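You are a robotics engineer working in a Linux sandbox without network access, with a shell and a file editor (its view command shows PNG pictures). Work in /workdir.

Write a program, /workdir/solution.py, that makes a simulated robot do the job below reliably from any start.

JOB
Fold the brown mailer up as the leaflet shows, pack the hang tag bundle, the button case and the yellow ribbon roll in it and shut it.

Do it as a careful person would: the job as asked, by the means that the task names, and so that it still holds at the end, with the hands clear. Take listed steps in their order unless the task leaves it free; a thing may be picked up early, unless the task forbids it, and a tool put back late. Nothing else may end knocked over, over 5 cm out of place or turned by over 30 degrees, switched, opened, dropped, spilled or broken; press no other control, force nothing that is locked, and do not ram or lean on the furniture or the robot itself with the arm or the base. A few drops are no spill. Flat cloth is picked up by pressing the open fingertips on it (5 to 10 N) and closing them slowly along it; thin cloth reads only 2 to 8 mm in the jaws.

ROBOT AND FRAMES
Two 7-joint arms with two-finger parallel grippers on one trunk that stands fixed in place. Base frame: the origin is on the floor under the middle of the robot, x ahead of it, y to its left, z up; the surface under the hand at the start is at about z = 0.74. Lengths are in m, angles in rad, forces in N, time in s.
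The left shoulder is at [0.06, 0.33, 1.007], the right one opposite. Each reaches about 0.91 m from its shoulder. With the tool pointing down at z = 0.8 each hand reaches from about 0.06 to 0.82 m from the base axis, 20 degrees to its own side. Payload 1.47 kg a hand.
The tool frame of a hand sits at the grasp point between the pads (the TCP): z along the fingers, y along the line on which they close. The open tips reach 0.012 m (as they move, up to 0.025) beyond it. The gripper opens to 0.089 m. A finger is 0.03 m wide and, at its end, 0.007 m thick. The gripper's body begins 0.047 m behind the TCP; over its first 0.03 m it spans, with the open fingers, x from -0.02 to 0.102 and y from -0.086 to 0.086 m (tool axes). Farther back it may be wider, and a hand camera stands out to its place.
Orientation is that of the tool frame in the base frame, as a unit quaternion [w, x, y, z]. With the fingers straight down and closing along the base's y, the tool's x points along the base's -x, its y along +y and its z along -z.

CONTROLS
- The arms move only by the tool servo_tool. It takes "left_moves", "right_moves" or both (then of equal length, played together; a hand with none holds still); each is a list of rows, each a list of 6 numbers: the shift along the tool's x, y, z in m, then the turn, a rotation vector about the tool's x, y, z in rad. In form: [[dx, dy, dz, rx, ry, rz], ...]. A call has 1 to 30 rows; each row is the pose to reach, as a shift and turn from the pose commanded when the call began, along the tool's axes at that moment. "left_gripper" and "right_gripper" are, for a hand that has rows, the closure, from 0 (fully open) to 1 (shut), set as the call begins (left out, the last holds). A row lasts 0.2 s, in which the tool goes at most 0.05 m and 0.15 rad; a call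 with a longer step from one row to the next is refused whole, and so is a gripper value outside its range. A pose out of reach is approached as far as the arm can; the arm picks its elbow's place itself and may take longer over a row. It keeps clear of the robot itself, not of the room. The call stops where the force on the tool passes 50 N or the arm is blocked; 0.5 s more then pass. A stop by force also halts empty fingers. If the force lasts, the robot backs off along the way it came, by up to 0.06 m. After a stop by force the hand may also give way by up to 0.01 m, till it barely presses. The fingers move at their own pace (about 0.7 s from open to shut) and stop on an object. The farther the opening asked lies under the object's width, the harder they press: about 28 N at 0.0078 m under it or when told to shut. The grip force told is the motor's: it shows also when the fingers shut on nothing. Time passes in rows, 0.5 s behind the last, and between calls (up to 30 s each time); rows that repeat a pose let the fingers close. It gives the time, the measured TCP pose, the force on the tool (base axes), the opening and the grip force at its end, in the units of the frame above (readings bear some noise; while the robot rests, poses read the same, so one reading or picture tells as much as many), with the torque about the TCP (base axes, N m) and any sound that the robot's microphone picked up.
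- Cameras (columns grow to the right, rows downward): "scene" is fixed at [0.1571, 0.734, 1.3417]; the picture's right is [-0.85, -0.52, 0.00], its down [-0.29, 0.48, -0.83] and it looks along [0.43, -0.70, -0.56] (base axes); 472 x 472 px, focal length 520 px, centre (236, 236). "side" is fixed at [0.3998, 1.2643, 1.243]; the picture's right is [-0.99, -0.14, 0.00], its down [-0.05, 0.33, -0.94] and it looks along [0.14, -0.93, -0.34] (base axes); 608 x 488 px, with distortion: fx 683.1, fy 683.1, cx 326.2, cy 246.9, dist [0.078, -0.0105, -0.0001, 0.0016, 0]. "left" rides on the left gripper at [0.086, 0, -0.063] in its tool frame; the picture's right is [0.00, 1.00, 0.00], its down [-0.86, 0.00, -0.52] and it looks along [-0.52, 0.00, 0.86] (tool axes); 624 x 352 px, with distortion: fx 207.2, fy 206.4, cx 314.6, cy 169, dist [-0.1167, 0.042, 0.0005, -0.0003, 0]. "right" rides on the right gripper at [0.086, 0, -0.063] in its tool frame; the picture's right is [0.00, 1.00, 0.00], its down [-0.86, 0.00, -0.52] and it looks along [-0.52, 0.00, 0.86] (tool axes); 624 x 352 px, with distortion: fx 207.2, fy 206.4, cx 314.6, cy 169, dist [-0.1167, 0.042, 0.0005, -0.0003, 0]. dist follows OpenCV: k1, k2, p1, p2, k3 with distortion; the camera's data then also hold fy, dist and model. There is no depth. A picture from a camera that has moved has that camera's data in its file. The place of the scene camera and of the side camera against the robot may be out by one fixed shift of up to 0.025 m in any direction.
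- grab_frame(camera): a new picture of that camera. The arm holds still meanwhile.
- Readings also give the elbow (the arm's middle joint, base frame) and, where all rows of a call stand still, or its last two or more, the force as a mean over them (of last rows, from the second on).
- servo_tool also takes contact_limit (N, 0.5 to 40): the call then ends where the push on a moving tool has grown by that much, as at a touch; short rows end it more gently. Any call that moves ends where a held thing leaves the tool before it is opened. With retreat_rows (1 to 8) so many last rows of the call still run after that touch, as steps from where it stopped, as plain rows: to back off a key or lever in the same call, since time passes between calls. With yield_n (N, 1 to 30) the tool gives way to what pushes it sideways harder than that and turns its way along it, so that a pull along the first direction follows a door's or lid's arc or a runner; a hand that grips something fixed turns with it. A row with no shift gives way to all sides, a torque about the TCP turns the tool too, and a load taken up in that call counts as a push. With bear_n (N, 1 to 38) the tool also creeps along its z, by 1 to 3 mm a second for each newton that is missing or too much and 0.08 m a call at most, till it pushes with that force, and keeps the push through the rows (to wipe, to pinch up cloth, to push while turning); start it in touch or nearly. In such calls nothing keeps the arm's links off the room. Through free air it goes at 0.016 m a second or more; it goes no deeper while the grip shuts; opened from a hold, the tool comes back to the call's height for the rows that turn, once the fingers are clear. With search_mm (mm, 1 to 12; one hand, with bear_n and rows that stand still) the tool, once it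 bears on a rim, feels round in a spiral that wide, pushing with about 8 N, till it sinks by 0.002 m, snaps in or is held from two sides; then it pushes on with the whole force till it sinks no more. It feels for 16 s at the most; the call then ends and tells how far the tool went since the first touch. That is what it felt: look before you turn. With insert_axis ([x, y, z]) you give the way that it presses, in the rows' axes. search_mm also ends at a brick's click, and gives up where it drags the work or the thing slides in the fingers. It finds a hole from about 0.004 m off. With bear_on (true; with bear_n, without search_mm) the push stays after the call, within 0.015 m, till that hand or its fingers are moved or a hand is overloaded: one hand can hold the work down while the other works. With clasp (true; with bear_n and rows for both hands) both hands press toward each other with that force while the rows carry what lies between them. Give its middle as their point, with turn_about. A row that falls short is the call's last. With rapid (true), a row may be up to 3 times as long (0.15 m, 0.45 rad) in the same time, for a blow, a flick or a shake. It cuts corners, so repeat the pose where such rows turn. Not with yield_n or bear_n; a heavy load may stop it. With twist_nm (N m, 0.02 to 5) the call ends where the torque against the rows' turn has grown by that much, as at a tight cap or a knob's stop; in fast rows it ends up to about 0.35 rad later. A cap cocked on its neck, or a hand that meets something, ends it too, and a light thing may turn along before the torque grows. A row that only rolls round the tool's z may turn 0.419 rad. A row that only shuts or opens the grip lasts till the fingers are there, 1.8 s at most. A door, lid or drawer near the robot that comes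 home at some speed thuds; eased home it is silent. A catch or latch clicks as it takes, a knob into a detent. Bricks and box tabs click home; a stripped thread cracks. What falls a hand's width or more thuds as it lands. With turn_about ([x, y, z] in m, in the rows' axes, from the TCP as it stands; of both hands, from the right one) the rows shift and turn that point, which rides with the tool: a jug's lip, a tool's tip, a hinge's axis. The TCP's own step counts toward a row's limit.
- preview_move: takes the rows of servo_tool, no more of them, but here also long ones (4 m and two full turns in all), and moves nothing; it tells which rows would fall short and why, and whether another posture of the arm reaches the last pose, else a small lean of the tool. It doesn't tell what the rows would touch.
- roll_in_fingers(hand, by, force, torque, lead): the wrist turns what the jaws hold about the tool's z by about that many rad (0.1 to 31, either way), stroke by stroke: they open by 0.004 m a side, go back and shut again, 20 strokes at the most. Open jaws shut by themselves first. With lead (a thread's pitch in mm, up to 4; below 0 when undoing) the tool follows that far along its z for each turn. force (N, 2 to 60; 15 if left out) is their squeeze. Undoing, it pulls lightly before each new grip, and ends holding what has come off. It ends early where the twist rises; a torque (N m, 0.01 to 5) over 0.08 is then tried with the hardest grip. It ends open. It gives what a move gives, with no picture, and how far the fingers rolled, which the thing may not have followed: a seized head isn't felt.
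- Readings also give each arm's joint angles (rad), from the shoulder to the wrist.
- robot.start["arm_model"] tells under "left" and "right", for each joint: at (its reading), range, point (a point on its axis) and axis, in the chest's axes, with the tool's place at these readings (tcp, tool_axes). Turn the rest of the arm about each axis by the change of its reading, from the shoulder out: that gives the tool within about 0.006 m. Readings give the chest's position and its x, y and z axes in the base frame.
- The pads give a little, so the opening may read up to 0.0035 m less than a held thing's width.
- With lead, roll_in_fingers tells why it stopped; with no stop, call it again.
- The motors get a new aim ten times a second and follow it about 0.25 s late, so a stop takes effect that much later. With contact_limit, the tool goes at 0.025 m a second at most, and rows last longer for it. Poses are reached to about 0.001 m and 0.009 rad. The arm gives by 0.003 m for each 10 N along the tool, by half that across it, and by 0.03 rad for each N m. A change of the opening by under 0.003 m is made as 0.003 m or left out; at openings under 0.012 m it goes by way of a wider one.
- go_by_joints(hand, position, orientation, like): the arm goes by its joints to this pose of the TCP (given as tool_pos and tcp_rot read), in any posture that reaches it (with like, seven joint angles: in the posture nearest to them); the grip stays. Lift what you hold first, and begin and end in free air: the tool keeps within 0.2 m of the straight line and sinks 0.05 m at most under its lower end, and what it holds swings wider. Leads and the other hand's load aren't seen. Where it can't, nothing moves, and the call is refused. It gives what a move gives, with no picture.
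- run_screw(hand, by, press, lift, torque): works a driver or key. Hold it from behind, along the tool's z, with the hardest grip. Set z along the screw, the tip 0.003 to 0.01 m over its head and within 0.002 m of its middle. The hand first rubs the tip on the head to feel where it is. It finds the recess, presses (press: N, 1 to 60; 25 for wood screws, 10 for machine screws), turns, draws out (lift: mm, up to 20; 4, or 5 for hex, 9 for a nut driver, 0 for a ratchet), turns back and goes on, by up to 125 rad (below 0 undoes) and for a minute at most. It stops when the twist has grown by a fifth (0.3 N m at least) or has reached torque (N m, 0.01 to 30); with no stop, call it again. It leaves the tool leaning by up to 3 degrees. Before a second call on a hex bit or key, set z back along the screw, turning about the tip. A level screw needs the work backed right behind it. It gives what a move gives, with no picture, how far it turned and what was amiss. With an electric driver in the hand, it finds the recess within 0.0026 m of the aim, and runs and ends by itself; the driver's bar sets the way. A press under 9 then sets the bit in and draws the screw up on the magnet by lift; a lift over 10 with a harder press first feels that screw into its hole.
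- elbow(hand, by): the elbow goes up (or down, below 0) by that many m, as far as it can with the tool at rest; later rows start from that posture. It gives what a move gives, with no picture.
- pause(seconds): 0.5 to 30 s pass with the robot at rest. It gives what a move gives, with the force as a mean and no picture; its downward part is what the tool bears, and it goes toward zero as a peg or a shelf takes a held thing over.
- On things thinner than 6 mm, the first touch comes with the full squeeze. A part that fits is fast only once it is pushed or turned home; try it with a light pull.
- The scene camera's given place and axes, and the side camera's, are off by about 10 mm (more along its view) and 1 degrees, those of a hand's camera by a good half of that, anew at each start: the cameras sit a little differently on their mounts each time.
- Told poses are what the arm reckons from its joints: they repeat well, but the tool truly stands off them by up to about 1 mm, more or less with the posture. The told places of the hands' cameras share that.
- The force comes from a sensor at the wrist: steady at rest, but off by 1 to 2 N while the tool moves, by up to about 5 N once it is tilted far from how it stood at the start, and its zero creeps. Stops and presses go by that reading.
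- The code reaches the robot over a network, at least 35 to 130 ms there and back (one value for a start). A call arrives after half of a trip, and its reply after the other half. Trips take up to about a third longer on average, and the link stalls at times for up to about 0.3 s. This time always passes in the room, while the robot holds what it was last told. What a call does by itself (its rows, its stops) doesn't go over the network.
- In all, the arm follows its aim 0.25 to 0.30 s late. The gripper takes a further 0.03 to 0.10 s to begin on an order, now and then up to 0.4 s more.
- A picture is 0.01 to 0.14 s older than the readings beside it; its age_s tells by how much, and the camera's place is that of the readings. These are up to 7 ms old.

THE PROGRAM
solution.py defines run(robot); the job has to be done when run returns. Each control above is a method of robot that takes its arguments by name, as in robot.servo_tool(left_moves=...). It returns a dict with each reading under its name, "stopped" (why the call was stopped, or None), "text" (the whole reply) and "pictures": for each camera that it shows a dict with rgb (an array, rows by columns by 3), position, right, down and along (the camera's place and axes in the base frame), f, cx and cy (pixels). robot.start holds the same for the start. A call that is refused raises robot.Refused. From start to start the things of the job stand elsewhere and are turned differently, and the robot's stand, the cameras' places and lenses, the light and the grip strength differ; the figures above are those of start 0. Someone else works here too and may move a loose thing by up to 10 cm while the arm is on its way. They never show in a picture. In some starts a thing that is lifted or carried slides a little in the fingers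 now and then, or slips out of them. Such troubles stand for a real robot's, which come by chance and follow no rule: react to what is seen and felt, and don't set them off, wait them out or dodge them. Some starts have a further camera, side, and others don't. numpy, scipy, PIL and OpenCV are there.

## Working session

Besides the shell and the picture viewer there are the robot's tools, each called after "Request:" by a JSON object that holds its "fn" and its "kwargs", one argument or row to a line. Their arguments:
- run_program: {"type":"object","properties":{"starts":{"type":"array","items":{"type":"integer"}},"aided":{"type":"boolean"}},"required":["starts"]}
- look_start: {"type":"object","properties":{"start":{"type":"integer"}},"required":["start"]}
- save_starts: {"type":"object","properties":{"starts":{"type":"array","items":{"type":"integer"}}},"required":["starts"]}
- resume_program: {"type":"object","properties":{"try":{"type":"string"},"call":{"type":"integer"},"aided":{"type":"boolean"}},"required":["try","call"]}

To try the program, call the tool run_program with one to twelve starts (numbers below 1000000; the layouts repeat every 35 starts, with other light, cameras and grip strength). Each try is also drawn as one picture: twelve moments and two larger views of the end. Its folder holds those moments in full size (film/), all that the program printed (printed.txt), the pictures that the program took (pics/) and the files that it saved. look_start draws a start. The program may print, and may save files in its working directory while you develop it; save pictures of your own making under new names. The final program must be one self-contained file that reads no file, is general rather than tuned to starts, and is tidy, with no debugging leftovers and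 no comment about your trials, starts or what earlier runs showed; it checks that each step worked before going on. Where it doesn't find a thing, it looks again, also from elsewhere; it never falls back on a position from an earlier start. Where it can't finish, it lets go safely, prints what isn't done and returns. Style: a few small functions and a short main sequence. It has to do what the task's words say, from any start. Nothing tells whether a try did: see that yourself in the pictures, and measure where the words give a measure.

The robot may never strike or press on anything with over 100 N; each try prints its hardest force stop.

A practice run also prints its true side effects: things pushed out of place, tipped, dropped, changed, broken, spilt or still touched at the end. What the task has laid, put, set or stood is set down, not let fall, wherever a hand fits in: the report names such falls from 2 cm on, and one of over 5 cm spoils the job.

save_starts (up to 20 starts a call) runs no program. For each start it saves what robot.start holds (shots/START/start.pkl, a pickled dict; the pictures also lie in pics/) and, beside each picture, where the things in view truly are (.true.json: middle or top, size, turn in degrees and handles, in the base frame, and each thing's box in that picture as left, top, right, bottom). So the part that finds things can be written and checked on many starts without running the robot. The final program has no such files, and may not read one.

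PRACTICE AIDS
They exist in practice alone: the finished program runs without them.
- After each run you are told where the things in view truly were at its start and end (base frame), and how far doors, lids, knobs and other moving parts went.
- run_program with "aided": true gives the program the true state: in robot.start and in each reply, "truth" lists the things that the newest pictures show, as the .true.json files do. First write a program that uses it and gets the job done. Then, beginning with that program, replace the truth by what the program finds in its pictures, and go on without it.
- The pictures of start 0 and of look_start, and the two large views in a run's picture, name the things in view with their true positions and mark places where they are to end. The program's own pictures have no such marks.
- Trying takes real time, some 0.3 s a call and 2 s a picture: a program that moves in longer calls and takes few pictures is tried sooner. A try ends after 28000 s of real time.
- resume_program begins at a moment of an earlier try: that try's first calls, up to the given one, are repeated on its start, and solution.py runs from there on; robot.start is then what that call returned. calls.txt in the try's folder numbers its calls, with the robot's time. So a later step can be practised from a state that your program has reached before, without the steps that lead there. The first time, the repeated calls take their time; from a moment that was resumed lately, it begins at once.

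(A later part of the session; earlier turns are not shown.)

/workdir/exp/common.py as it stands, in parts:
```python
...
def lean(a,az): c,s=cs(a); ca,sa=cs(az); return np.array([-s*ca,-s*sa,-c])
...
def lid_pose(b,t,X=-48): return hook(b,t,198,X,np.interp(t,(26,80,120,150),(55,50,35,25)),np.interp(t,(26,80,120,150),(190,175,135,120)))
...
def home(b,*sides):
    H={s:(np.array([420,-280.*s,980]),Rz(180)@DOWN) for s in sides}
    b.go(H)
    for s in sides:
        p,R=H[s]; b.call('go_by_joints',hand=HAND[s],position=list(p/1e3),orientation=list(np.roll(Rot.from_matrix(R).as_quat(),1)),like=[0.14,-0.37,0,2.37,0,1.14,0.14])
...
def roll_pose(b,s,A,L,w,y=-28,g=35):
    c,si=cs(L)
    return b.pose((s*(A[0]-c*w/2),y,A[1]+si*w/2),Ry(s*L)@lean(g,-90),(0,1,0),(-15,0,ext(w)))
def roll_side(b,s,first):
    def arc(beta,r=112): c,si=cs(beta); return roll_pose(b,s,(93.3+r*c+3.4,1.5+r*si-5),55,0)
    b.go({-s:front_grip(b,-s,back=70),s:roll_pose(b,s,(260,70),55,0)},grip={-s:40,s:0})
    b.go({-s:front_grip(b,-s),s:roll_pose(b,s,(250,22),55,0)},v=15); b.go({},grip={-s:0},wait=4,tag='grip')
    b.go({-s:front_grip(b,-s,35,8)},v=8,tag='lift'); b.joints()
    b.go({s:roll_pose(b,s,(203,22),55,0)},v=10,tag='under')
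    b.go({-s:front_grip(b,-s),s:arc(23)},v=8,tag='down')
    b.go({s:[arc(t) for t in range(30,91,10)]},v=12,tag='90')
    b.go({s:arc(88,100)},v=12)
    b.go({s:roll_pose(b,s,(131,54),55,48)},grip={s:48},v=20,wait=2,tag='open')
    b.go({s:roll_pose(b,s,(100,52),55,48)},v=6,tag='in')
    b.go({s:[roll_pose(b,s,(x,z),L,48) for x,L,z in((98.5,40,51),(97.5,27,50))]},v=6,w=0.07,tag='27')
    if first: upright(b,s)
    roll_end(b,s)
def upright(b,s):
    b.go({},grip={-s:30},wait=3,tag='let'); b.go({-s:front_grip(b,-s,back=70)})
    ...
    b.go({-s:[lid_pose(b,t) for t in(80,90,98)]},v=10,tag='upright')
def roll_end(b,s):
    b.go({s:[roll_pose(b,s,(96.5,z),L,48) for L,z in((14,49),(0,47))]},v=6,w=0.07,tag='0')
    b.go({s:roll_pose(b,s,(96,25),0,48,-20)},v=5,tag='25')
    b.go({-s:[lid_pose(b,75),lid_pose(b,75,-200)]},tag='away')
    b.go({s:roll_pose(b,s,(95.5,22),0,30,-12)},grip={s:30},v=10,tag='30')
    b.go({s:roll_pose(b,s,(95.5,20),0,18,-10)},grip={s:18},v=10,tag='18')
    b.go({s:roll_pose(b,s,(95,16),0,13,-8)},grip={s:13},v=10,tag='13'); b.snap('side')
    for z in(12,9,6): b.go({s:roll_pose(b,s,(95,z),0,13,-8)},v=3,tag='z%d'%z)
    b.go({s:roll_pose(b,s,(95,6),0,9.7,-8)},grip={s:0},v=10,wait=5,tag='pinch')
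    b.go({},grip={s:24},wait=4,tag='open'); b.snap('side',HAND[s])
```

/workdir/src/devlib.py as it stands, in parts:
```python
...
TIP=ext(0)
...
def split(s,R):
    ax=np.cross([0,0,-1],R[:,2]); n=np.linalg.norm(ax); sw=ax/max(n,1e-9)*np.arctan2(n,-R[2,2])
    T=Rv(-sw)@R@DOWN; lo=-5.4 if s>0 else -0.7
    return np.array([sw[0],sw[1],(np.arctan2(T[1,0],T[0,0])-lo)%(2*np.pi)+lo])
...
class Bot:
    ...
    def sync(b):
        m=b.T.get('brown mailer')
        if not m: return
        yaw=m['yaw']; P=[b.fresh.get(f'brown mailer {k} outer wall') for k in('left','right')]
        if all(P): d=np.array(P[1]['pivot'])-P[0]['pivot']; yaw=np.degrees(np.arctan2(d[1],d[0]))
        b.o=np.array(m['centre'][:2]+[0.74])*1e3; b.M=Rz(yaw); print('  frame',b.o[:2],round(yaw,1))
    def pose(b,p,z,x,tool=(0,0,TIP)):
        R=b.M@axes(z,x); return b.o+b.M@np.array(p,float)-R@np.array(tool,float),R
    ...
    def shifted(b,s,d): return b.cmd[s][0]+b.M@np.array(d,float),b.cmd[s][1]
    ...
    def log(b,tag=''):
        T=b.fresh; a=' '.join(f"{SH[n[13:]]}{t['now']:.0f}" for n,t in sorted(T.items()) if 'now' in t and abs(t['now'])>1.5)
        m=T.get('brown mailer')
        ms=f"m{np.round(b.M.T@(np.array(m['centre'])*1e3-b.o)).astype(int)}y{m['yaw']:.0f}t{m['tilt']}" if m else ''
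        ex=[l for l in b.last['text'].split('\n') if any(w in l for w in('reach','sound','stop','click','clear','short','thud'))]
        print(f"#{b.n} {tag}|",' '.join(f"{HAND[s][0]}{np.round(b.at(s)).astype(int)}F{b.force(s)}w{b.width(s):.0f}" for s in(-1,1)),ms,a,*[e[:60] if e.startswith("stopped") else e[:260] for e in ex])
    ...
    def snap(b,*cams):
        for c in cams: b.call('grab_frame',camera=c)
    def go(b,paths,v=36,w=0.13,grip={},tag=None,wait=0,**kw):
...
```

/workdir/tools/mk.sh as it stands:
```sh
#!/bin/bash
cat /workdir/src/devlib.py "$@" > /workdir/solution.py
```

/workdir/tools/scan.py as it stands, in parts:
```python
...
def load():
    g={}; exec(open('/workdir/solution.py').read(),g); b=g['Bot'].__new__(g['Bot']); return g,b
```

View /workdir/view/a.png

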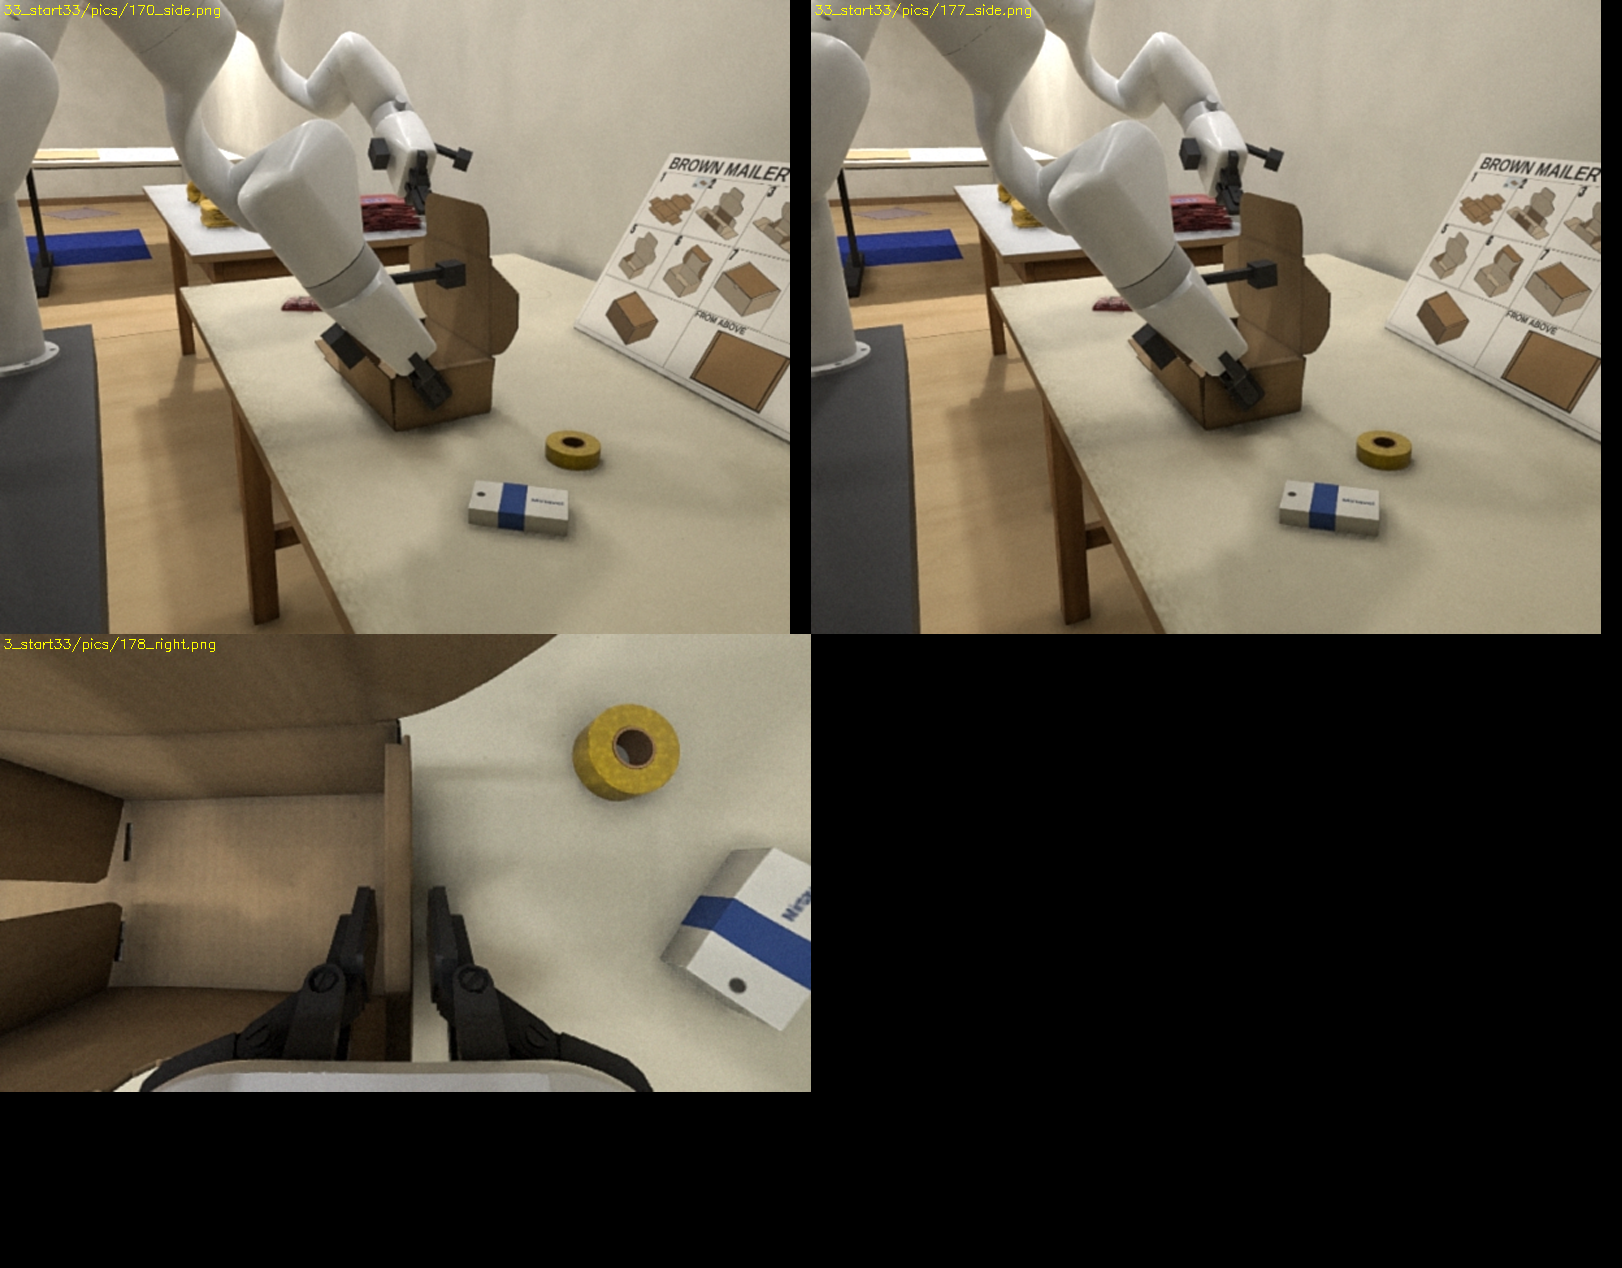

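View /workdir/start0/pics/000_scene.png

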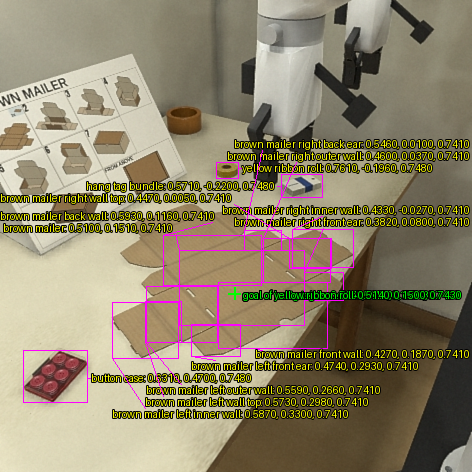

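```bash
cd /workdir && python3 -c "
import pickle
R=pickle.load(open('runs/033_start33/rec.pkl','rb'))
for n,k,r in R[-9:]:
    print(n,[x for x in r if x!='truth'] if n==R[-9][0] and 0 else '', [l for l in r['text'].split('\n') if not any(w in l for w in ('tool_pos','tcp_rot','joint','elbow','chest','moment'))][:12])
t=R[-1][2]['truth']; t=t['things'] if isinstance(t,dict) else t
for x in t: print(x)
" | cut -c1-700
```

```text
servo_tool  ['clock: 325.5', 'left_wrist_force: [-0.4, 0.3, -0.2]', 'left_gripper_width: 0.0', 'left_grasp_force: 22.9', 'right_wrist_force: [-4.9, 0.1, 12.3]', 'right_gripper_width: 0.02', 'right_grasp_force: 27.8']
grab_frame  ['taken']
servo_tool  ['clock: 326.9', 'left_wrist_force: [-0.5, 0.4, -0.1]', 'left_gripper_width: 0.0', 'left_grasp_force: 22.2', 'right_wrist_force: [-6.3, -1.6, 21.0]', 'right_gripper_width: 0.0196', 'right_grasp_force: 27.1']
servo_tool  ['clock: 327.9', 'left_wrist_force: [-0.6, 0.4, -0.2]', 'left_gripper_width: 0.0', 'left_grasp_force: 22.9', 'right_wrist_force: [-7.9, -2.5, 27.3]', 'right_gripper_width: 0.0196', 'right_grasp_force: 27.0']
servo_tool  ['clock: 328.9', 'left_wrist_force: [-0.4, 0.5, -0.2]', 'left_gripper_width: 0.0', 'left_grasp_force: 22.2', 'right_wrist_force: [-10.1, -3.1, 34.5]', 'right_gripper_width: 0.0191', 'right_grasp_force: 26.5']
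servo_tool  ['clock: 330.7', 'left_wrist_force: [-0.4, 0.3, -0.2]', 'left_mean force: [-0.49, 0.38, -0.18]', 'left_gripper_width: 0.0', 'left_grasp_force: 22.7', 'right_wrist_force: [-11.1, -2.1, 34.5]', 'right_mean force: [-11.05, -2.08, 34.37]', 'right_gripper_width: 0.0189', 'right_grasp_force: 24.3']
servo_tool  ['clock: 333.4', 'left_wrist_force: [-0.3, 0.4, -0.2]', 'left_mean force: [-0.25, 0.42, -0.19]', 'left_gripper_width: 0.0', 'left_grasp_force: 22.8', 'right_wrist_force: [-0.9, -1.2, -1.2]', 'right_mean force: [-1.02, -1.15, -1.09]', 'right_gripper_width: 0.0232', 'right_grasp_force: 0.1']
grab_frame  ['taken']
grab_frame  ['taken']
{'name': 'brown mailer', 'centre': [0.513, 0.004, 0.741], 'size': [0.186, 0.118, 0.003], 'yaw': -90.0, 'tilt': 0, 'foot_top_z': [0.74, 0.743]}
{'name': 'hang tag bundle', 'centre': [0.49, -0.28, 0.748], 'size': [0.082, 0.047, 0.016], 'yaw': -37.0, 'tilt': 0, 'foot_top_z': [0.74, 0.756]}
{'name': 'brown mailer inside', 'top': [0.517, 0.004, 0.743], 'size': [0.142, 0.091], 'yaw': -90.0}
{'name': 'button case', 'centre': [0.498, 0.416, 0.748], 'size': [0.076, 0.052, 0.016], 'yaw': 152.0, 'tilt': 0, 'foot_top_z': [0.74, 0.756]}
{'name': 'yellow ribbon roll', 'centre': [0.594, -0.217, 0.748], 'size': [0.054, 0.054, 0.017], 'yaw': -43.0, 'tilt': 0, 'foot_top_z': [0.74, 0.757]}
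{'name': 'brown mailer right front ear', 'centre': [0.477, -0.086, 0.774], 'handles': [[0.498, -0.086, 0.772]], 'moves': 'turns', 'axis': [-0.09, 0.0, 1.0], 'pivot': [0.451, -0.085, 0.774], 'now': 89.6, 'shut_open': [90.0, 0.0]}
{'name': 'brown mailer right inner wall', 'centre': [0.513, -0.082, 0.776], 'handles': [[0.513, -0.082, 0.752]], 'moves': 'turns', 'axis': [-1.0, 0.0, 0.0], 'pivot': [0.513, -0.083, 0.807], 'now': 106.8, 'shut_open': [90.0, 0.0]}
{'name': 'brown mailer right wall top', 'centre': [0.513, -0.086, 0.806], 'moves': 'turns', 'axis': [-1.0, 0.0, 0.0], 'pivot': [0.513, -0.089, 0.805], 'now': 72.3, 'shut_open': [90.0, 0.0]}
{'name': 'brown mailer right outer wall', 'centre': [0.513, -0.089, 0.773], 'moves': 'turns', 'axis': [-1.0, 0.0, 0.0], 'pivot': [0.513, -0.089, 0.741], 'now': 89.9, 'shut_open': [90.0, 0.0]}
{'name': 'brown mailer right back ear', 'centre': [0.549, -0.086, 0.775], 'handles': [[0.528, -0.086, 0.773]], 'moves': 'turns', 'axis': [-0.12, 0.0, -0.99], 'pivot': [0.576, -0.086, 0.774], 'now': 89.5, 'shut_open': [90.0, 0.0]}
{'name': 'brown mailer front wall', 'centre': [0.451, 0.005, 0.773], 'moves': 'turns', 'axis': [0.0, 1.0, 0.0], 'pivot': [0.454, 0.005, 0.741], 'now': 85.0, 'shut_open': [90.0, 0.0]}
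{'name': 'brown mailer right lid wing', 'centre': [0.578, -0.101, 0.862], 'handles': [[0.578, -0.124, 0.874]], 'moves': 'turns', 'axis': [0.02, 0.0, -1.0], 'pivot': [0.579, -0.078, 0.86], 'now': 0.1, 'shut_open': [90.0, 0.0]}
{'name': 'brown mailer back wall', 'centre': [0.576, 0.004, 0.773], 'moves': 'turns', 'axis': [0.0, -1.0, 0.0], 'pivot': [0.572, 0.004, 0.741], 'now': 82.9, 'shut_open': [90.0, 0.0]}
{'name': 'brown mailer lid', 'centre': [0.579, 0.004, 0.861], 'moves': 'turns', 'axis': [0.0, -1.0, 0.0], 'pivot': [0.58, 0.004, 0.804], 'now': 8.1, 'shut_open': [90.0, 0.0]}
{'name': 'brown mailer left lid wing', 'centre': [0.579, 0.109, 0.862], 'handles': [[0.58, 0.132, 0.874]], 'moves': 'turns', 'axis': [-0.02, 0.0, 1.0], 'pivot': [0.579, 0.086, 0.86], 'now': -0.4, 'shut_open': [90.0, 0.0]}
{'name': 'brown mailer left front ear', 'centre': [0.478, 0.09, 0.774], 'handles': [[0.498, 0.086, 0.772]], 'moves': 'turns', 'axis': [0.09, 0.0, -1.0], 'pivot': [0.452, 0.095, 0.774], 'now': 100.6, 'shut_open': [90.0, 0.0]}
```

```bash
cd /workdir && cat > exp/s3.py <<'E'
def main(b):
    b.go({1:b.shifted(1,(0,-40,70))},tag='up'); b.snap('right')
    b.go({1:b.pose((90,0,90),lean(25,-90),(0,1,0),(0,0,TIP))},grip={1:0},tag='over')
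    b.go({1:b.pose((90,0,74),lean(25,-90),(0,1,0),(-15,0,TIP))})
    for z in (69,67,66,65,64,63,62): b.go({1:b.pose((90,0,z),lean(25,-90),(0,1,0),(-15,0,TIP))},v=3,wait=2,tag='z%d'%z)
    b.go({1:b.shifted(1,(0,0,30))},tag='up',wait=10); b.snap('right','side')
E
tools/mk.sh exp/common.py exp/s3.py
```

```text
(no output)
```

Request:
{"fn": "resume_program", "kwargs": {
  "try": "033_start33",
  "call": 138,
  "aided": true
}}

```text
start 33: the program ran to its end; ended at 348 s after 14 calls; force stops 0; side effects: none; picture: runs/034_start33/film.png
truly, at the start (base frame, m): brown mailer middle [0.428, -0.004, 0.741], turned -92.0 degrees; hang tag bundle middle [0.49, -0.325, 0.748], turned -37.0 degrees; brown mailer inside top [0.432, -0.005, 0.743], turned -92.0 degrees; button case middle [0.498, 0.416, 0.748], turned 152.0 degrees; yellow ribbon roll middle [0.59, -0.217, 0.748], turned -40.0 degrees; brown mailer left wall top middle [0.434, 0.155, 0.741], turned to 0.0 degrees (shut 90.0, open 0.0); brown mailer left outer wall middle [0.433, 0.12, 0.741], turned to -0.0 degrees (shut 90.0, open 0.0); brown mailer left inner wall middle [0.435, 0.19, 0.741], turned to 0.0 degrees (shut 90.0, open 0.0); brown mailer left back ear middle [0.521, 0.108, 0.741], turned to 0.0 degrees (shut 90.0, open 0.0); brown mailer left front ear middle [0.343, 0.115, 0.741], turned to -0.0 degrees (shut 90.0, open 0.0); brown mailer right inner wall middle [0.42, -0.198, 0.741], turned to 0.0 degrees (shut 90.0, open 0.0); brown mailer right wall top middle [0.421, -0.164, 0.741], turned to 0.0 degrees (shut 90.0, open 0.0); brown mailer back wall middle [0.518, -0.008, 0.741], turned to -0.0 degrees (shut 90.0, open 0.0); brown mailer right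 outer wall middle [0.423, -0.129, 0.741], turned to -0.0 degrees (shut 90.0, open 0.0); brown mailer front wall middle [0.337, -0.001, 0.741], turned to 0.0 degrees (shut 90.0, open 0.0); brown mailer left lid wing middle [0.612, 0.094, 0.741], turned to 0.0 degrees (shut 90.0, open 0.0)
truly, at the end (base frame, m): brown mailer middle [0.526, 0.004, 0.741], turned -88.0 degrees; hang tag bundle middle [0.49, -0.28, 0.748], turned -37.0 degrees; brown mailer inside top [0.53, 0.004, 0.743], turned -88.0 degrees; button case middle [0.498, 0.416, 0.748], turned 152.0 degrees; yellow ribbon roll middle [0.594, -0.217, 0.748], turned -43.0 degrees; brown mailer right wall top middle [0.529, -0.086, 0.804], turned to 91.2 degrees (shut 90.0, open 0.0); brown mailer right inner wall middle [0.529, -0.082, 0.773], turned to 88.2 degrees (shut 90.0, open 0.0); brown mailer right outer wall middle [0.529, -0.09, 0.773], turned to 89.5 degrees (shut 90.0, open 0.0); brown mailer right lid wing middle [0.586, -0.1, 0.862], turned to 0.1 degrees (shut 90.0, open 0.0); brown mailer right front ear middle [0.495, -0.087, 0.773], turned to 89.5 degrees (shut 90.0, open 0.0); brown mailer right back ear middle [0.563, -0.085, 0.773], turned to 89.5 degrees (shut 90.0, open 0.0); brown mailer lid middle [0.582, 0.006, 0.862], turned to 7.6 degrees (shut 90.0, open 0.0); brown mailer front wall middle [0.466, 0.002, 0.773], turned to 87.9 degrees (shut 90.0, open 0.0); brown mailer back wall middle [0.586, 0.006, 0.773], turned to 87.7 degrees (shut 90.0, open 0.0); brown mailer left lid wing middle [0.579, 0.111, 0.862], turned to -0.4 degrees (shut 90.0, open 0.0); brown mailer tuck flap middle [0.574, 0.005, 0.946], turned to 1.2 degrees (shut 90.0, open 0.0)
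truly, parts that move: brown mailer left wall top turns from 90 (shut) to 0 (open) degrees: 0 at the start, 0 to 1.1 on the way, 1.1 at the end; brown mailer left outer wall turns from 90 (shut) to 0 (open) degrees: -0 at the start, -0 to 0.7 on the way, 0.4 at the end; brown mailer left inner wall turns from 90 (shut) to 0 (open) degrees: 0 at the start, 0 to 0 on the way, 0 at the end; brown mailer left back ear turns from 90 (shut) to 0 (open) degrees: 0 at the start, 0 to 90.6 on the way, 90.6 at the end; brown mailer left front ear turns from 90 (shut) to 0 (open) degrees: -0 at the start, -0 to 100.9 on the way, 100.6 at the end; brown mailer right inner wall turns from 90 (shut) to 0 (open) degrees: 0 at the start, 0 to 106.8 on the way, 88.2 at the end; brown mailer right wall top turns from 90 (shut) to 0 (open) degrees: 0 at the start, 0 to 96.4 on the way, 91.2 at the end; brown mailer back wall turns from 90 (shut) to 0 (open) degrees: -0 at the start, -0 to 90.7 on the way, 87.7 at the end
  frame [513.   4.] -90.0
#1 up| l[-197  119  187]F[-0.3 -0.3 -0.1]w0 r[ 92 -46  83]F[ 1.3 -0.9 -1.1]w23 m[0 0 1]y-90t0 B83 F85 lid8 eRB90 eRF90 Ri107 Ro90 Rt72
#3 over| l[-197  119  187]F[-0.5 -0.2 -0.4]w0 r[92  1 74]F[ 0.4 -0.9 -0.4]w0 m[0 2 2]y-89t0 B83 F85 lid8 eRB90 eRF90 Ri106 Ro90 Rt73
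#5 z69| l[-197  119  187]F[-0.5 -0.3 -0.5]w0 r[89 14 72]F[ 1.8 -6.1 20.7]w0 m[-2 14  1]y-89t0 B87 F88 lid8 eRB90 eRF90 Ri94 Ro90 Rt85 heard: click, click
#6 z67| l[-197  119  187]F[-0.5 -0.2 -0.3]w0 r[89 14 71]F[ 2.1 -8.5 25.3]w0 m[-2 14  1]y-89t0 B87 F88 lid8 eRB90 eRF90 Ri92 Ro90 Rt88
#7 z66| l[-197  119  187]F[-0.4 -0.2 -0.4]w0 r[89 14 71]F[ 2.  -8.1 25.1]w0 m[-2 14  1]y-89t0 B87 F88 lid8 eRB90 eRF90 Ri92 Ro90 Rt88
#8 z65| l[-197  119  188]F[-0.4 -0.1 -0.4]w0 r[89 14 71]F[ 2.6 -8.8 27.1]w0 m[-2 14  1]y-89t0 B87 F88 lid8 eRB90 eRF90 Ri90 Ro90 Rt89
#9 z64| l[-197  119  188]F[-0.5 -0.3 -0.4]w0 r[89 14 71]F[ 2.7 -9.3 28.7]w0 m[-2 14  1]y-89t0 B87 F88 lid8 eRB90 eRF90 Ri89 Ro90 Rt90
#10 z63| l[-197  119  188]F[-0.4 -0.1 -0.4]w0 r[89 14 71]F[ 2.2 -8.3 30.3]w0 m[-2 14  1]y-89t0 B87 F88 lid8 eRB90 eRF90 Ri89 Ro90 Rt90
#11 z62| l[-197  118  188]F[-0.4 -0.1 -0.4]w0 r[88 14 71]F[ 2.5 -8.8 31.7]w0 m[-2 14  1]y-89t0 B87 F88 lid8 eRB90 eRF90 Ri88 Ro90 Rt91
#12 up| l[-197  119  187]F[-0.2 -0.1 -0.4]w0 r[92 14 82]F[ 1.1 -0.7 -1. ]w0 m[ 0 13  1]y-88t0 B88 F88 lid8 eRB90 eRF90 Ri88 Ro90 Rt91
```

```bash
cd /workdir && cat > exp/s3.py <<'E'
def press_top(b,s):
    P=lambda z,y=-12: b.pose((s*90,y,z),lean(25,-90),(0,1,0),(-15,0,TIP))
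    b.go({s:b.shifted(s,(0,-30,70))},tag='up')
    b.go({s:P(80)},grip={s:0},tag='over')
    b.go({s:P(72)})
    for z in (68,66,65,64,63,62,61): b.go({s:P(z)},v=3,wait=2,tag='z%d'%z)
    b.go({s:P(90)},tag='up')
def main(b):
    s=1
    b.go({s:roll_pose(b,s,(96,25),0,48,-22,28)},v=5,tag='25')
    for w,z in((38,19),(30,14),(26,11),(22,11),(18,11),(14,11),(10,11)):
        b.go({s:roll_pose(b,s,(96,z),0,w,-22,28)},grip={s:w},v=10,wait=2,tag='w%d'%w)
    b.snap('side','right')
    b.go({},grip={s:24},wait=4,tag='open')
    b.go({-s:[lid_pose(b,75),lid_pose(b,75,-200)]},tag='away')
    press_top(b,s); b.snap('side','right')
E
tools/mk.sh exp/common.py exp/s3.py
```

```text
(no output)
```

Request:
{"fn": "resume_program", "kwargs": {
  "try": "033_start33",
  "call": 128,
  "aided": true
}}

```text
start 33: the program ran to its end; ended at 349 s after 26 calls; force stops 0; side effects: none; picture: runs/035_start33/film.png
truly, at the start (base frame, m): brown mailer middle [0.428, -0.004, 0.741], turned -92.0 degrees; hang tag bundle middle [0.49, -0.325, 0.748], turned -37.0 degrees; brown mailer inside top [0.432, -0.005, 0.743], turned -92.0 degrees; button case middle [0.498, 0.416, 0.748], turned 152.0 degrees; yellow ribbon roll middle [0.59, -0.217, 0.748], turned -40.0 degrees; brown mailer left wall top middle [0.434, 0.155, 0.741], turned to 0.0 degrees (shut 90.0, open 0.0); brown mailer left outer wall middle [0.433, 0.12, 0.741], turned to -0.0 degrees (shut 90.0, open 0.0); brown mailer left inner wall middle [0.435, 0.19, 0.741], turned to 0.0 degrees (shut 90.0, open 0.0); brown mailer left back ear middle [0.521, 0.108, 0.741], turned to 0.0 degrees (shut 90.0, open 0.0); brown mailer left front ear middle [0.343, 0.115, 0.741], turned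 to -0.0 degrees (shut 90.0, open 0.0); brown mailer right inner wall middle [0.42, -0.198, 0.741], turned to 0.0 degrees (shut 90.0, open 0.0); brown mailer right wall top middle [0.421, -0.164, 0.741], turned to 0.0 degrees (shut 90.0, open 0.0); brown mailer back wall middle [0.518, -0.008, 0.741], turned to -0.0 degrees (shut 90.0, open 0.0); brown mailer right outer wall middle [0.423, -0.129, 0.741], turned to -0.0 degrees (shut 90.0, open 0.0); brown mailer front wall middle [0.337, -0.001, 0.741], turned to 0.0 degrees (shut 90.0, open 0.0); brown mailer left lid wing middle [0.612, 0.094, 0.741], turned to 0.0 degrees (shut 90.0, open 0.0)
truly, at the end (base frame, m): brown mailer middle [0.501, 0.001, 0.741], turned -89.0 degrees; hang tag bundle middle [0.49, -0.28, 0.748], turned -37.0 degrees; brown mailer inside top [0.505, 0.001, 0.743], turned -89.0 degrees; button case middle [0.498, 0.416, 0.748], turned 152.0 degrees; yellow ribbon roll middle [0.594, -0.217, 0.748], turned -43.0 degrees; brown mailer right wall top middle [0.502, -0.089, 0.806], turned to 69.9 degrees (shut 90.0, open 0.0); brown mailer right lid wing middle [0.568, -0.104, 0.862], turned to 0.1 degrees (shut 90.0, open 0.0); brown mailer right inner wall middle [0.502, -0.085, 0.776], turned to 107.9 degrees (shut 90.0, open 0.0); brown mailer right outer wall middle [0.503, -0.093, 0.773], turned to 89.7 degrees (shut 90.0, open 0.0); brown mailer right front ear middle [0.467, -0.09, 0.774], turned to 89.5 degrees (shut 90.0, open 0.0); brown mailer right back ear middle [0.539, -0.089, 0.775], turned to 89.5 degrees (shut 90.0, open 0.0); brown mailer lid middle [0.566, 0.002, 0.861], turned to 8.6 degrees (shut 90.0, open 0.0); brown mailer front wall middle [0.439, 0.0, 0.773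], turned to 84.9 degrees (shut 90.0, open 0.0); brown mailer back wall middle [0.564, 0.002, 0.773], turned to 82.9 degrees (shut 90.0, open 0.0); brown mailer tuck flap middle [0.564, 0.002, 0.947], turned to 1.2 degrees (shut 90.0, open 0.0); brown mailer left lid wing middle [0.565, 0.107, 0.862], turned to -0.4 degrees (shut 90.0, open 0.0)
truly, parts that move: brown mailer left wall top turns from 90 (shut) to 0 (open) degrees: 0 at the start, 0 to 1.1 on the way, 1.1 at the end; brown mailer left outer wall turns from 90 (shut) to 0 (open) degrees: -0 at the start, -0 to 0.7 on the way, 0.4 at the end; brown mailer left inner wall turns from 90 (shut) to 0 (open) degrees: 0 at the start, 0 to 0 on the way, 0 at the end; brown mailer left back ear turns from 90 (shut) to 0 (open) degrees: 0 at the start, 0 to 90.6 on the way, 90.6 at the end; brown mailer left front ear turns from 90 (shut) to 0 (open) degrees: -0 at the start, -0 to 100.9 on the way, 100.5 at the end; brown mailer right inner wall turns from 90 (shut) to 0 (open) degrees: 0 at the start, 0 to 108.6 on the way, 107.9 at the end; brown mailer right wall top turns from 90 (shut) to 0 (open) degrees: 0 at the start, 0 to 97.7 on the way, 69.9 at the end; brown mailer back wall turns from 90 (shut) to 0 (open) degrees: -0 at the start, -0 to 90.7 on the way, 82.9 at the end
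]w37 m[ 0 -2  1]y-90t0 B90 F86 lid9 eRB90 eRF90 Ri52 Ro89 Rt98
#4 w30| l[-49  50 199]F[-0.4  0.  -0.4]w0 r[81 -9 21]F[ 1.3 -0.8 -0.7]w30 m[ 0 -2  1]y-89t0 B90 F86 lid9 eRB90 eRF90 Ri61 Ro89 Rt96
#5 w26| l[-49  50 199]F[-0.5  0.  -0.3]w0 r[83 -9 19]F[ 0.8 -0.7 -1. ]w26 m[ 0 -2  2]y-89t0 B90 F85 lid9 eRB90 eRF90 Ri69 Ro89 Rt93
#6 w22| l[-49  50 199]F[-0.6  0.1 -0.3]w0 r[85 -9 19]F[ 1.3 -1.  -0.8]w24 m[ 1 -1  2]y-89t0 B90 F85 lid9 eRB90 eRF90 Ri77 Ro89 Rt88
#7 w18| l[-49  50 199]F[-0.4  0.1 -0.3]w0 r[87 -9 19]F[-0.  -0.7  0.6]w20 m[ 1 -2  1]y-89t0 B90 F85 lid9 eRB90 eRF90 Ri89 Ro89 Rt80
#8 w14| l[-49  50 199]F[-0.5  0.  -0.4]w0 r[88 -9 20]F[ 0.8 -1.3 -0.1]w14 m[ 0 -1  1]y-89t0 B90 F85 lid9 eRB90 eRF90 Ri104 Ro90 Rt71
#9 w10| l[-49  50 199]F[-0.5  0.  -0.3]w0 r[90 -9 19]F[-0.2 -1.9  1.6]w11 m[ 0 -1  1]y-89t0 B90 F85 lid9 eRB90 eRF90 Ri109 Ro90 Rt70
#12 open| l[-49  50 199]F[-0.4 -0.1 -0.4]w0 r[91 -9 19]F[ 0.9 -0.8 -1.2]w24 m[ 0 -1  1]y-89t0 B90 F85 lid9 eRB90 eRF90 Ri108 Ro90 Rt70
#13 away| l[-200  127  189]F[-0.  -0.1 -0.6]w0 r[91 -9 19]F[ 1.1 -0.5 -1.2]w24 m[ 0 -1  1]y-89t0 B90 F85 eLF100 lid9 eRB90 eRF90 Ri108 Ro90 Rt70
#14 up| l[-200  127  188]F[-0.5 -0.2 -0.4]w0 r[ 92 -39  88]F[ 1.  -0.5 -1.4]w24 m[ 0 -1  1]y-89t0 B90 F85 lid9 eRB90 eRF90 Ri108 Ro90 Rt70
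#15 over| l[-200  127  188]F[-0.5 -0.3 -0.3]w0 r[91  2 87]F[ 0.9 -0.8 -1.3]w0 m[ 0 -1  1]y-89t0 B90 F85 lid9 eRB90 eRF90 Ri108 Ro90 Rt70
#17 z68| l[-200  127  188]F[-0.5 -0.3 -0.3]w0 r[90  1 75]F[ 0.8 -0.6 -0.9]w0 m[ 0 -1  1]y-89t0 B90 F85 lid9 eRB90 eRF90 Ri108 Ro90 Rt70
#18 z66| l[-200  127  188]F[-0.5 -0.3 -0.3]w0 r[90  2 74]F[ 1.  -1.3  1.7]w0 m[ 0 -1  1]y-89t0 B90 F85 lid9 eRB90 eRF90 Ri108 Ro90 Rt70
#19 z65| l[-200  127  188]F[-0.3 -0.1 -0.3]w0 r[90  2 74]F[ 1.3 -1.5  3.1]w0 m[ 0 -1  1]y-89t0 B90 F85 lid9 eRB90 eRF90 Ri108 Ro90 Rt70
#20 z64| l[-200  127  188]F[-0.5 -0.2 -0.3]w0 r[90  2 74]F[ 1.6 -1.9  4.8]w0 m[ 0 -1  1]y-89t0 B90 F85 lid9 eRB90 eRF90 Ri108 Ro90 Rt70
#21 z63| l[-200  127  188]F[-0.4 -0.2 -0.4]w0 r[90  2 74]F[ 1.9 -2.6  6.8]w0 m[ 0 -1  1]y-89t0 B90 F85 lid9 eRB90 eRF90 Ri108 Ro90 Rt70
#22 z62| l[-200  126  188]F[-0.4 -0.2 -0.3]w0 r[90  2 74]F[ 2.3 -3.1  8.6]w0 m[ 0 -1  1]y-89t0 B83 F85 lid9 eRB90 eRF90 Ri108 Ro90 Rt70
#23 z61| l[-200  126  188]F[-0.4 -0.3 -0.3]w0 r[90  2 74]F[ 2.5 -3.5 10.4]w0 m[ 0 -1  1]y-89t0 B83 F85 lid9 eRB90 eRF90 Ri108 Ro90 Rt70
#24 up| l[-200  127  188]F[-0.4 -0.2 -0.2]w0 r[91  2 96]F[ 0.7 -0.8 -1.1]w0 m[ 0 -1  1]y-89t0 B83 F85 lid9 eRB90 eRF90 Ri108 Ro90 Rt70
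```

```bash
cd /workdir && tail -8 runs/035_start33/calls.txt; python3 - <<'E'
import json,glob
zs=[]
for i in range(35):
    t=json.load(open(glob.glob(f'shots/{i}/pics/*left.true.json')[0])); t=t['things'] if isinstance(t,dict) else t
    m=[x for x in t if x['name']=='brown mailer']
    if m: zs.append((m[0]['foot_top_z'][0],tuple(m[0]['size'])))
print(set(zs))
E
python3 - <<'E'
import re
s=open('/workdir/exp/common.py').read()
i=s.index('def roll_end')
s=s[:i]+'''def roll_end(b,s,first):
    b.go({s:[roll_pose(b,s,(96.5,z),L,48) for L,z in((14,49),(0,47))]},v=6,w=0.07,tag='0')
    b.go({s:roll_pose(b,s,(96,25),0,48,-22,28)},v=5,tag='25')
    for w,z in((38,19),(30,14),(24,11),(17,11),(10,11)):
        b.go({s:roll_pose(b,s,(96,z),0,w,-22,28)},grip={s:w},v=10,wait=2,tag='w%d'%w)
    b.go({},grip={s:24},wait=4)
    if first: b.go({-s:[lid_pose(b,75),lid_pose(b,75,-200)]})
    b.go({s:b.shifted(s,(0,-30,70))})
    press_top(b,s)
def press_top(b,s):
    P=lambda z,y=-4: b.pose((s*90,y,z),lean(25,-90),(0,1,0),(-15,0,TIP))
    b.go({s:P(80)},grip={s:0},wait=2)
    b.go({s:P(70)})
    for z in (60,58,56,54,52): b.go({s:P(z)},v=3,wait=2,tag='z%d'%z)
    b.go({s:P(90)},tag='up')
'''
s=s.replace("    roll_end(b,s)\n","    roll_end(b,s,first)\n")
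open('/workdir/exp/common.py','w').write(s)
E
cat > exp/s3.py <<'E'
def main(b):
    press_top(b,1); b.go({1:b.shifted(1,(30,-50,80)),-1:b.shifted(-1,(0,-100,30))}); home(b,1,-1); b.snap('right','left'); b.sync()
    roll_side(b,-1,False); b.snap('side')
E
tools/mk.sh exp/common.py exp/s3.py
```

```text
147 343.6 s servo_tool
148 344.8 s servo_tool
149 346.0 s servo_tool
150 347.2 s servo_tool
151 348.4 s servo_tool
152 349.2 s servo_tool
153 349.3 s grab_frame
154 349.4 s grab_frame
{(0.74, (0.186, 0.118, 0.003))}
```

Request:
{"fn": "resume_program", "kwargs": {
  "try": "035_start33",
  "call": 152,
  "aided": true
}}

```text
start 33: the program ran to its end; ended at 417 s after 43 calls; force stops 0; side effects: trims box front is still touched; picture: runs/036_start33/film.png
truly, at the start (base frame, m): brown mailer middle [0.428, -0.004, 0.741], turned -92.0 degrees; hang tag bundle middle [0.49, -0.325, 0.748], turned -37.0 degrees; brown mailer inside top [0.432, -0.005, 0.743], turned -92.0 degrees; button case middle [0.498, 0.416, 0.748], turned 152.0 degrees; yellow ribbon roll middle [0.59, -0.217, 0.748], turned -40.0 degrees; brown mailer left wall top middle [0.434, 0.155, 0.741], turned to 0.0 degrees (shut 90.0, open 0.0); brown mailer left outer wall middle [0.433, 0.12, 0.741], turned to -0.0 degrees (shut 90.0, open 0.0); brown mailer left inner wall middle [0.435, 0.19, 0.741], turned to 0.0 degrees (shut 90.0, open 0.0); brown mailer left back ear middle [0.521, 0.108, 0.741], turned to 0.0 degrees (shut 90.0, open 0.0); brown mailer left front ear middle [0.343, 0.115, 0.741], turned to -0.0 degrees (shut 90.0, open 0.0); brown mailer right inner wall middle [0.42, -0.198, 0.741], turned to 0.0 degrees (shut 90.0, open 0.0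); brown mailer right wall top middle [0.421, -0.164, 0.741], turned to 0.0 degrees (shut 90.0, open 0.0); brown mailer back wall middle [0.518, -0.008, 0.741], turned to -0.0 degrees (shut 90.0, open 0.0); brown mailer right outer wall middle [0.423, -0.129, 0.741], turned to -0.0 degrees (shut 90.0, open 0.0); brown mailer front wall middle [0.337, -0.001, 0.741], turned to 0.0 degrees (shut 90.0, open 0.0); brown mailer left lid wing middle [0.612, 0.094, 0.741], turned to 0.0 degrees (shut 90.0, open 0.0)
truly, at the end (base frame, m): brown mailer middle [0.502, 0.0, 0.742], turned -89.0 degrees; hang tag bundle middle [0.49, -0.28, 0.748], turned -37.0 degrees; brown mailer inside top [0.506, 0.0, 0.743], turned -89.0 degrees; button case middle [0.498, 0.416, 0.748], turned 152.0 degrees; yellow ribbon roll middle [0.594, -0.217, 0.748], turned -43.0 degrees; brown mailer right front ear middle [0.47, -0.091, 0.772], turned to 89.5 degrees (shut 90.0, open 0.0); brown mailer left wall top middle [0.501, 0.09, 0.806], turned to 69.8 degrees (shut 90.0, open 0.0); brown mailer front wall middle [0.442, -0.001, 0.773], turned to 89.5 degrees (shut 90.0, open 0.0); brown mailer left lid wing middle [0.564, 0.106, 0.862], turned to -0.4 degrees (shut 90.0, open 0.0); brown mailer right inner wall middle [0.502, -0.085, 0.776], turned to 106.1 degrees (shut 90.0, open 0.0); brown mailer right wall top middle [0.503, -0.091, 0.806], turned to 69.8 degrees (shut 90.0, open 0.0); brown mailer right outer wall middle [0.503, -0.094, 0.774], turned to 89.6 degrees (shut 90.0, open 0.0); brown mailer left inner wall middle [0.501, 0.085, 0.776], turned to 107.4 degrees (shut 90.0, open 0.0); brown mailer left outer wall middle [0.501, 0.093, 0.774], turned to 89.7 degrees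 (shut 90.0, open 0.0); brown mailer left front ear middle [0.468, 0.089, 0.772], turned to 89.5 degrees (shut 90.0, open 0.0); brown mailer left back ear middle [0.537, 0.09, 0.774], turned to 89.5 degrees (shut 90.0, open 0.0)
truly, parts that move: brown mailer left wall top turns from 90 (shut) to 0 (open) degrees: 0 at the start, 0 to 94.3 on the way, 69.8 at the end; brown mailer left outer wall turns from 90 (shut) to 0 (open) degrees: -0 at the start, -0 to 90.7 on the way, 89.7 at the end; brown mailer left inner wall turns from 90 (shut) to 0 (open) degrees: 0 at the start, 0 to 108 on the way, 107.4 at the end; brown mailer left back ear turns from 90 (shut) to 0 (open) degrees: 0 at the start, 0 to 93.2 on the way, 89.5 at the end; brown mailer left front ear turns from 90 (shut) to 0 (open) degrees: -0 at the start, -0 to 100.9 on the way, 89.5 at the end; brown mailer right inner wall turns from 90 (shut) to 0 (open) degrees: 0 at the start, 0 to 108.6 on the way, 106.1 at the end; brown mailer right wall top turns from 90 (shut) to 0 (open) degrees: 0 at the start, 0 to 97.7 on the way, 69.8 at the end; brown mailer back wall turns from 90 (shut) to 0 (open) degrees: -0 at the start, -0 to 90.7 on the way, 82.9 at the end
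F[-1.   0.2 -0.6]w0 r[ 45 -59  32]F[0.7 0.7 0.4]w3 m[0 0 2]y-90t0 F89 eLF100 Li6 Lo85 Lt7 eRB90 eRF90 Ri107 Ro90 Rt70
#23 open| l[-124  -15   77]F[-0.9  0.  -0.1]w47 r[ 45 -59  32]F[0.2 0.8 0. ]w3 m[1 0 2]y-89t0 F89 eLB90 eLF100 Li4 Lo84 Lt4 eRB90 eRF90 Ri107 Ro90 Rt70
#24 in| l[-94 -14  76]F[-3.8  0.6  0.7]w48 r[ 46 -58  32]F[ 2.7  0.6 -0.6]w3 m[2 1 2]y-90t0 F90 eLB93 eLF100 Li12 Lo91 Lt21 eRF90 Ri107 Ro90 Rt70
#25 27| l[-80 -15  68]F[-2.5  0.2  2.1]w48 r[ 45 -59  31]F[ 1.6  0.7 -1.5]w3 m[1 0 2]y-90t0 F90 eLB93 eLF101 Li11 Lo91 Lt70 eRF90 Ri107 Ro90 Rt70
#26 0| l[-72 -15  55]F[-0.8 -1.1  2.8]w48 r[ 44 -59  31]F[-0.2  1.3 -2.3]w3 m[0 0 2]y-89t0 F90 eLB93 eLF101 Li28 Lo91 Lt87 eRB90 eRF90 Ri107 Ro90 Rt70
#27 25| l[-71  -8  32]F[-0.5 -0.6  2. ]w48 r[ 44 -59  32]F[ 0.1  1.7 -2.2]w3 m[1 1 2]y-90t0 F90 eLB92 eLF97 Li48 Lo90 Lt91 eRB90 eRF90 Ri107 Ro90 Rt70
#28 w38| l[-76  -8  26]F[-0.  -0.2  1.1]w38 r[ 44 -59  32]F[-0.8  0.9 -1.3]w3 m[0 0 2]y-89t0 F90 eLB90 eLF92 Li56 Lo89 Lt93 eRB90 eRF90 Ri107 Ro90 Rt70
#29 w30| l[-80  -8  22]F[ 0.5 -0.4  1.2]w30 r[ 44 -59  32]F[-1.1  1.  -1.4]w3 m[0 0 2]y-90t0 F90 eLB90 eLF90 Li64 Lo89 Lt94 eRB90 eRF90 Ri107 Ro90 Rt70
#30 w24| l[-82  -9  21]F[ 1.5 -0.5  3.6]w26 r[ 44 -59  31]F[-1.8  1.2 -2.1]w3 m[0 0 2]y-90t0 F90 eLB90 eLF90 Li68 Lo89 Lt94 eRB90 eRF90 Ri107 Ro90 Rt70
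#31 w17| l[-86  -8  22]F[ 1.5 -1.   5.6]w19 r[ 44 -59  31]F[-1.8  1.5 -2.2]w3 m[0 1 2]y-90t0 F90 eLB89 eLF90 Li91 Lo89 Lt78 eRB90 eRF90 Ri107 Ro90 Rt70
#32 w10| l[-89  -8  22]F[ 1.5 -0.8  5.3]w12 r[ 44 -59  31]F[-2.8  1.5 -1.8]w3 m[0 1 2]y-90t0 F90 eLB90 eLF90 Li108 Lo90 Lt70 eRB90 eRF90 Ri107 Ro90 Rt70
#37 z60| l[-90  10  73]F[-2.8 -3.8 12.6]w0 r[ 45 -59  31]F[-0.1  2.  -1.8]w3 m[1 1 2]y-90t0 F90 eLB90 eLF90 Li107 Lo90 Lt70 eRF90 Ri106 Ro90 Rt70
#38 z58| l[-89  10  73]F[-3.5 -4.7 16.4]w0 r[ 45 -59  31]F[ 0.2  2.1 -2.2]w3 m[1 1 2]y-90t0 F90 eLB90 eLF90 Li108 Lo90 Lt70 eRF90 Ri106 Ro90 Rt70
#39 z56| l[-89  10  73]F[-3.6 -4.9 20. ]w0 r[ 44 -59  31]F[ 0.1  2.2 -2.3]w3 m[1 1 2]y-90t0 F90 eLB90 eLF90 Li108 Lo90 Lt70 eRF90 Ri106 Ro90 Rt70
#40 z54| l[-89  11  73]F[-4.2 -5.9 23.6]w0 r[ 44 -59  31]F[ 0.   2.1 -2.4]w3 m[1 1 2]y-90t0 F90 eLB90 eLF90 Li108 Lo90 Lt70 eRF90 Ri106 Ro90 Rt70
#41 z52| l[-89  10  73]F[-5.  -6.7 27.2]w0 r[ 45 -59  31]F[ 0.3  2.2 -2.5]w3 m[1 1 2]y-90t0 F90 eLB90 eLF90 Li108 Lo90 Lt70 eRF90 Ri106 Ro90 Rt70
#42 up| l[-90  10  96]F[-0.5 -0.4 -0.2]w0 r[ 44 -59  32]F[-0.1  0.9 -0.4]w3 m[0 0 2]y-89t0 F90 eLB90 eLF90 Li107 Lo90 Lt70 eRF90 Ri106 Ro90 Rt70
```

```bash
cd /workdir && tail -3 runs/036_start33/calls.txt; python3 - <<'E'
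s=open('/workdir/src/devlib.py').read()
s=s.replace("""        ex=[l for l""","""        for k in('left','right'):
            A=[T.get(f'brown mailer {k} {n}') for n in('outer wall','wall top','inner wall')]
            if all(A) and A[2]['now']>60:
                c=np.radians(np.cumsum([t['now'] for t in A])); a+=f" tab{k[0]}({93.3+np.cos(c)@(63,6.7,63.8):.1f},{1.5+np.sin(c)@(63,6.7,63.8):.1f})"
        ex=[l for l""")
open('/workdir/src/devlib.py','w').write(s)
E
cat > exp/s3.py <<'E'
def pinch(b,s,L,g=10):
    b.go({s:roll_pose(b,s,(102,70),0,24,-42,28)},grip={s:24},wait=2)
    b.go({s:roll_pose(b,s,(102,11),0,24,-22,28)},v=15)
    b.go({s:roll_pose(b,s,(95,11),L,10,-22,28)},v=15)
    b.go({},grip={s:g},wait=4,tag='pinch L%d'%L)
    b.go({},grip={s:24},wait=4,tag='open')
    b.go({s:b.shifted(s,(0,-30,70))})
def press_top(b,s):
    P=lambda z,y=-4: b.pose((s*90,y,z),lean(25,-90),(0,1,0),(-15,0,TIP))
    b.go({s:P(80)},grip={s:0},wait=2)
    b.go({s:P(70)})
    for z in (62,59,56,53): b.go({s:P(z)},v=3,wait=2,tag='z%d'%z)
    b.go({s:P(90)},tag='up')
def main(b):
    b.log()
    pinch(b,-1,4); press_top(b,-1)
E
tools/mk.sh exp/common.py exp/s3.py
```

```text
193 415.6 s servo_tool
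194 416.6 s servo_tool
195 416.7 s grab_frame
```

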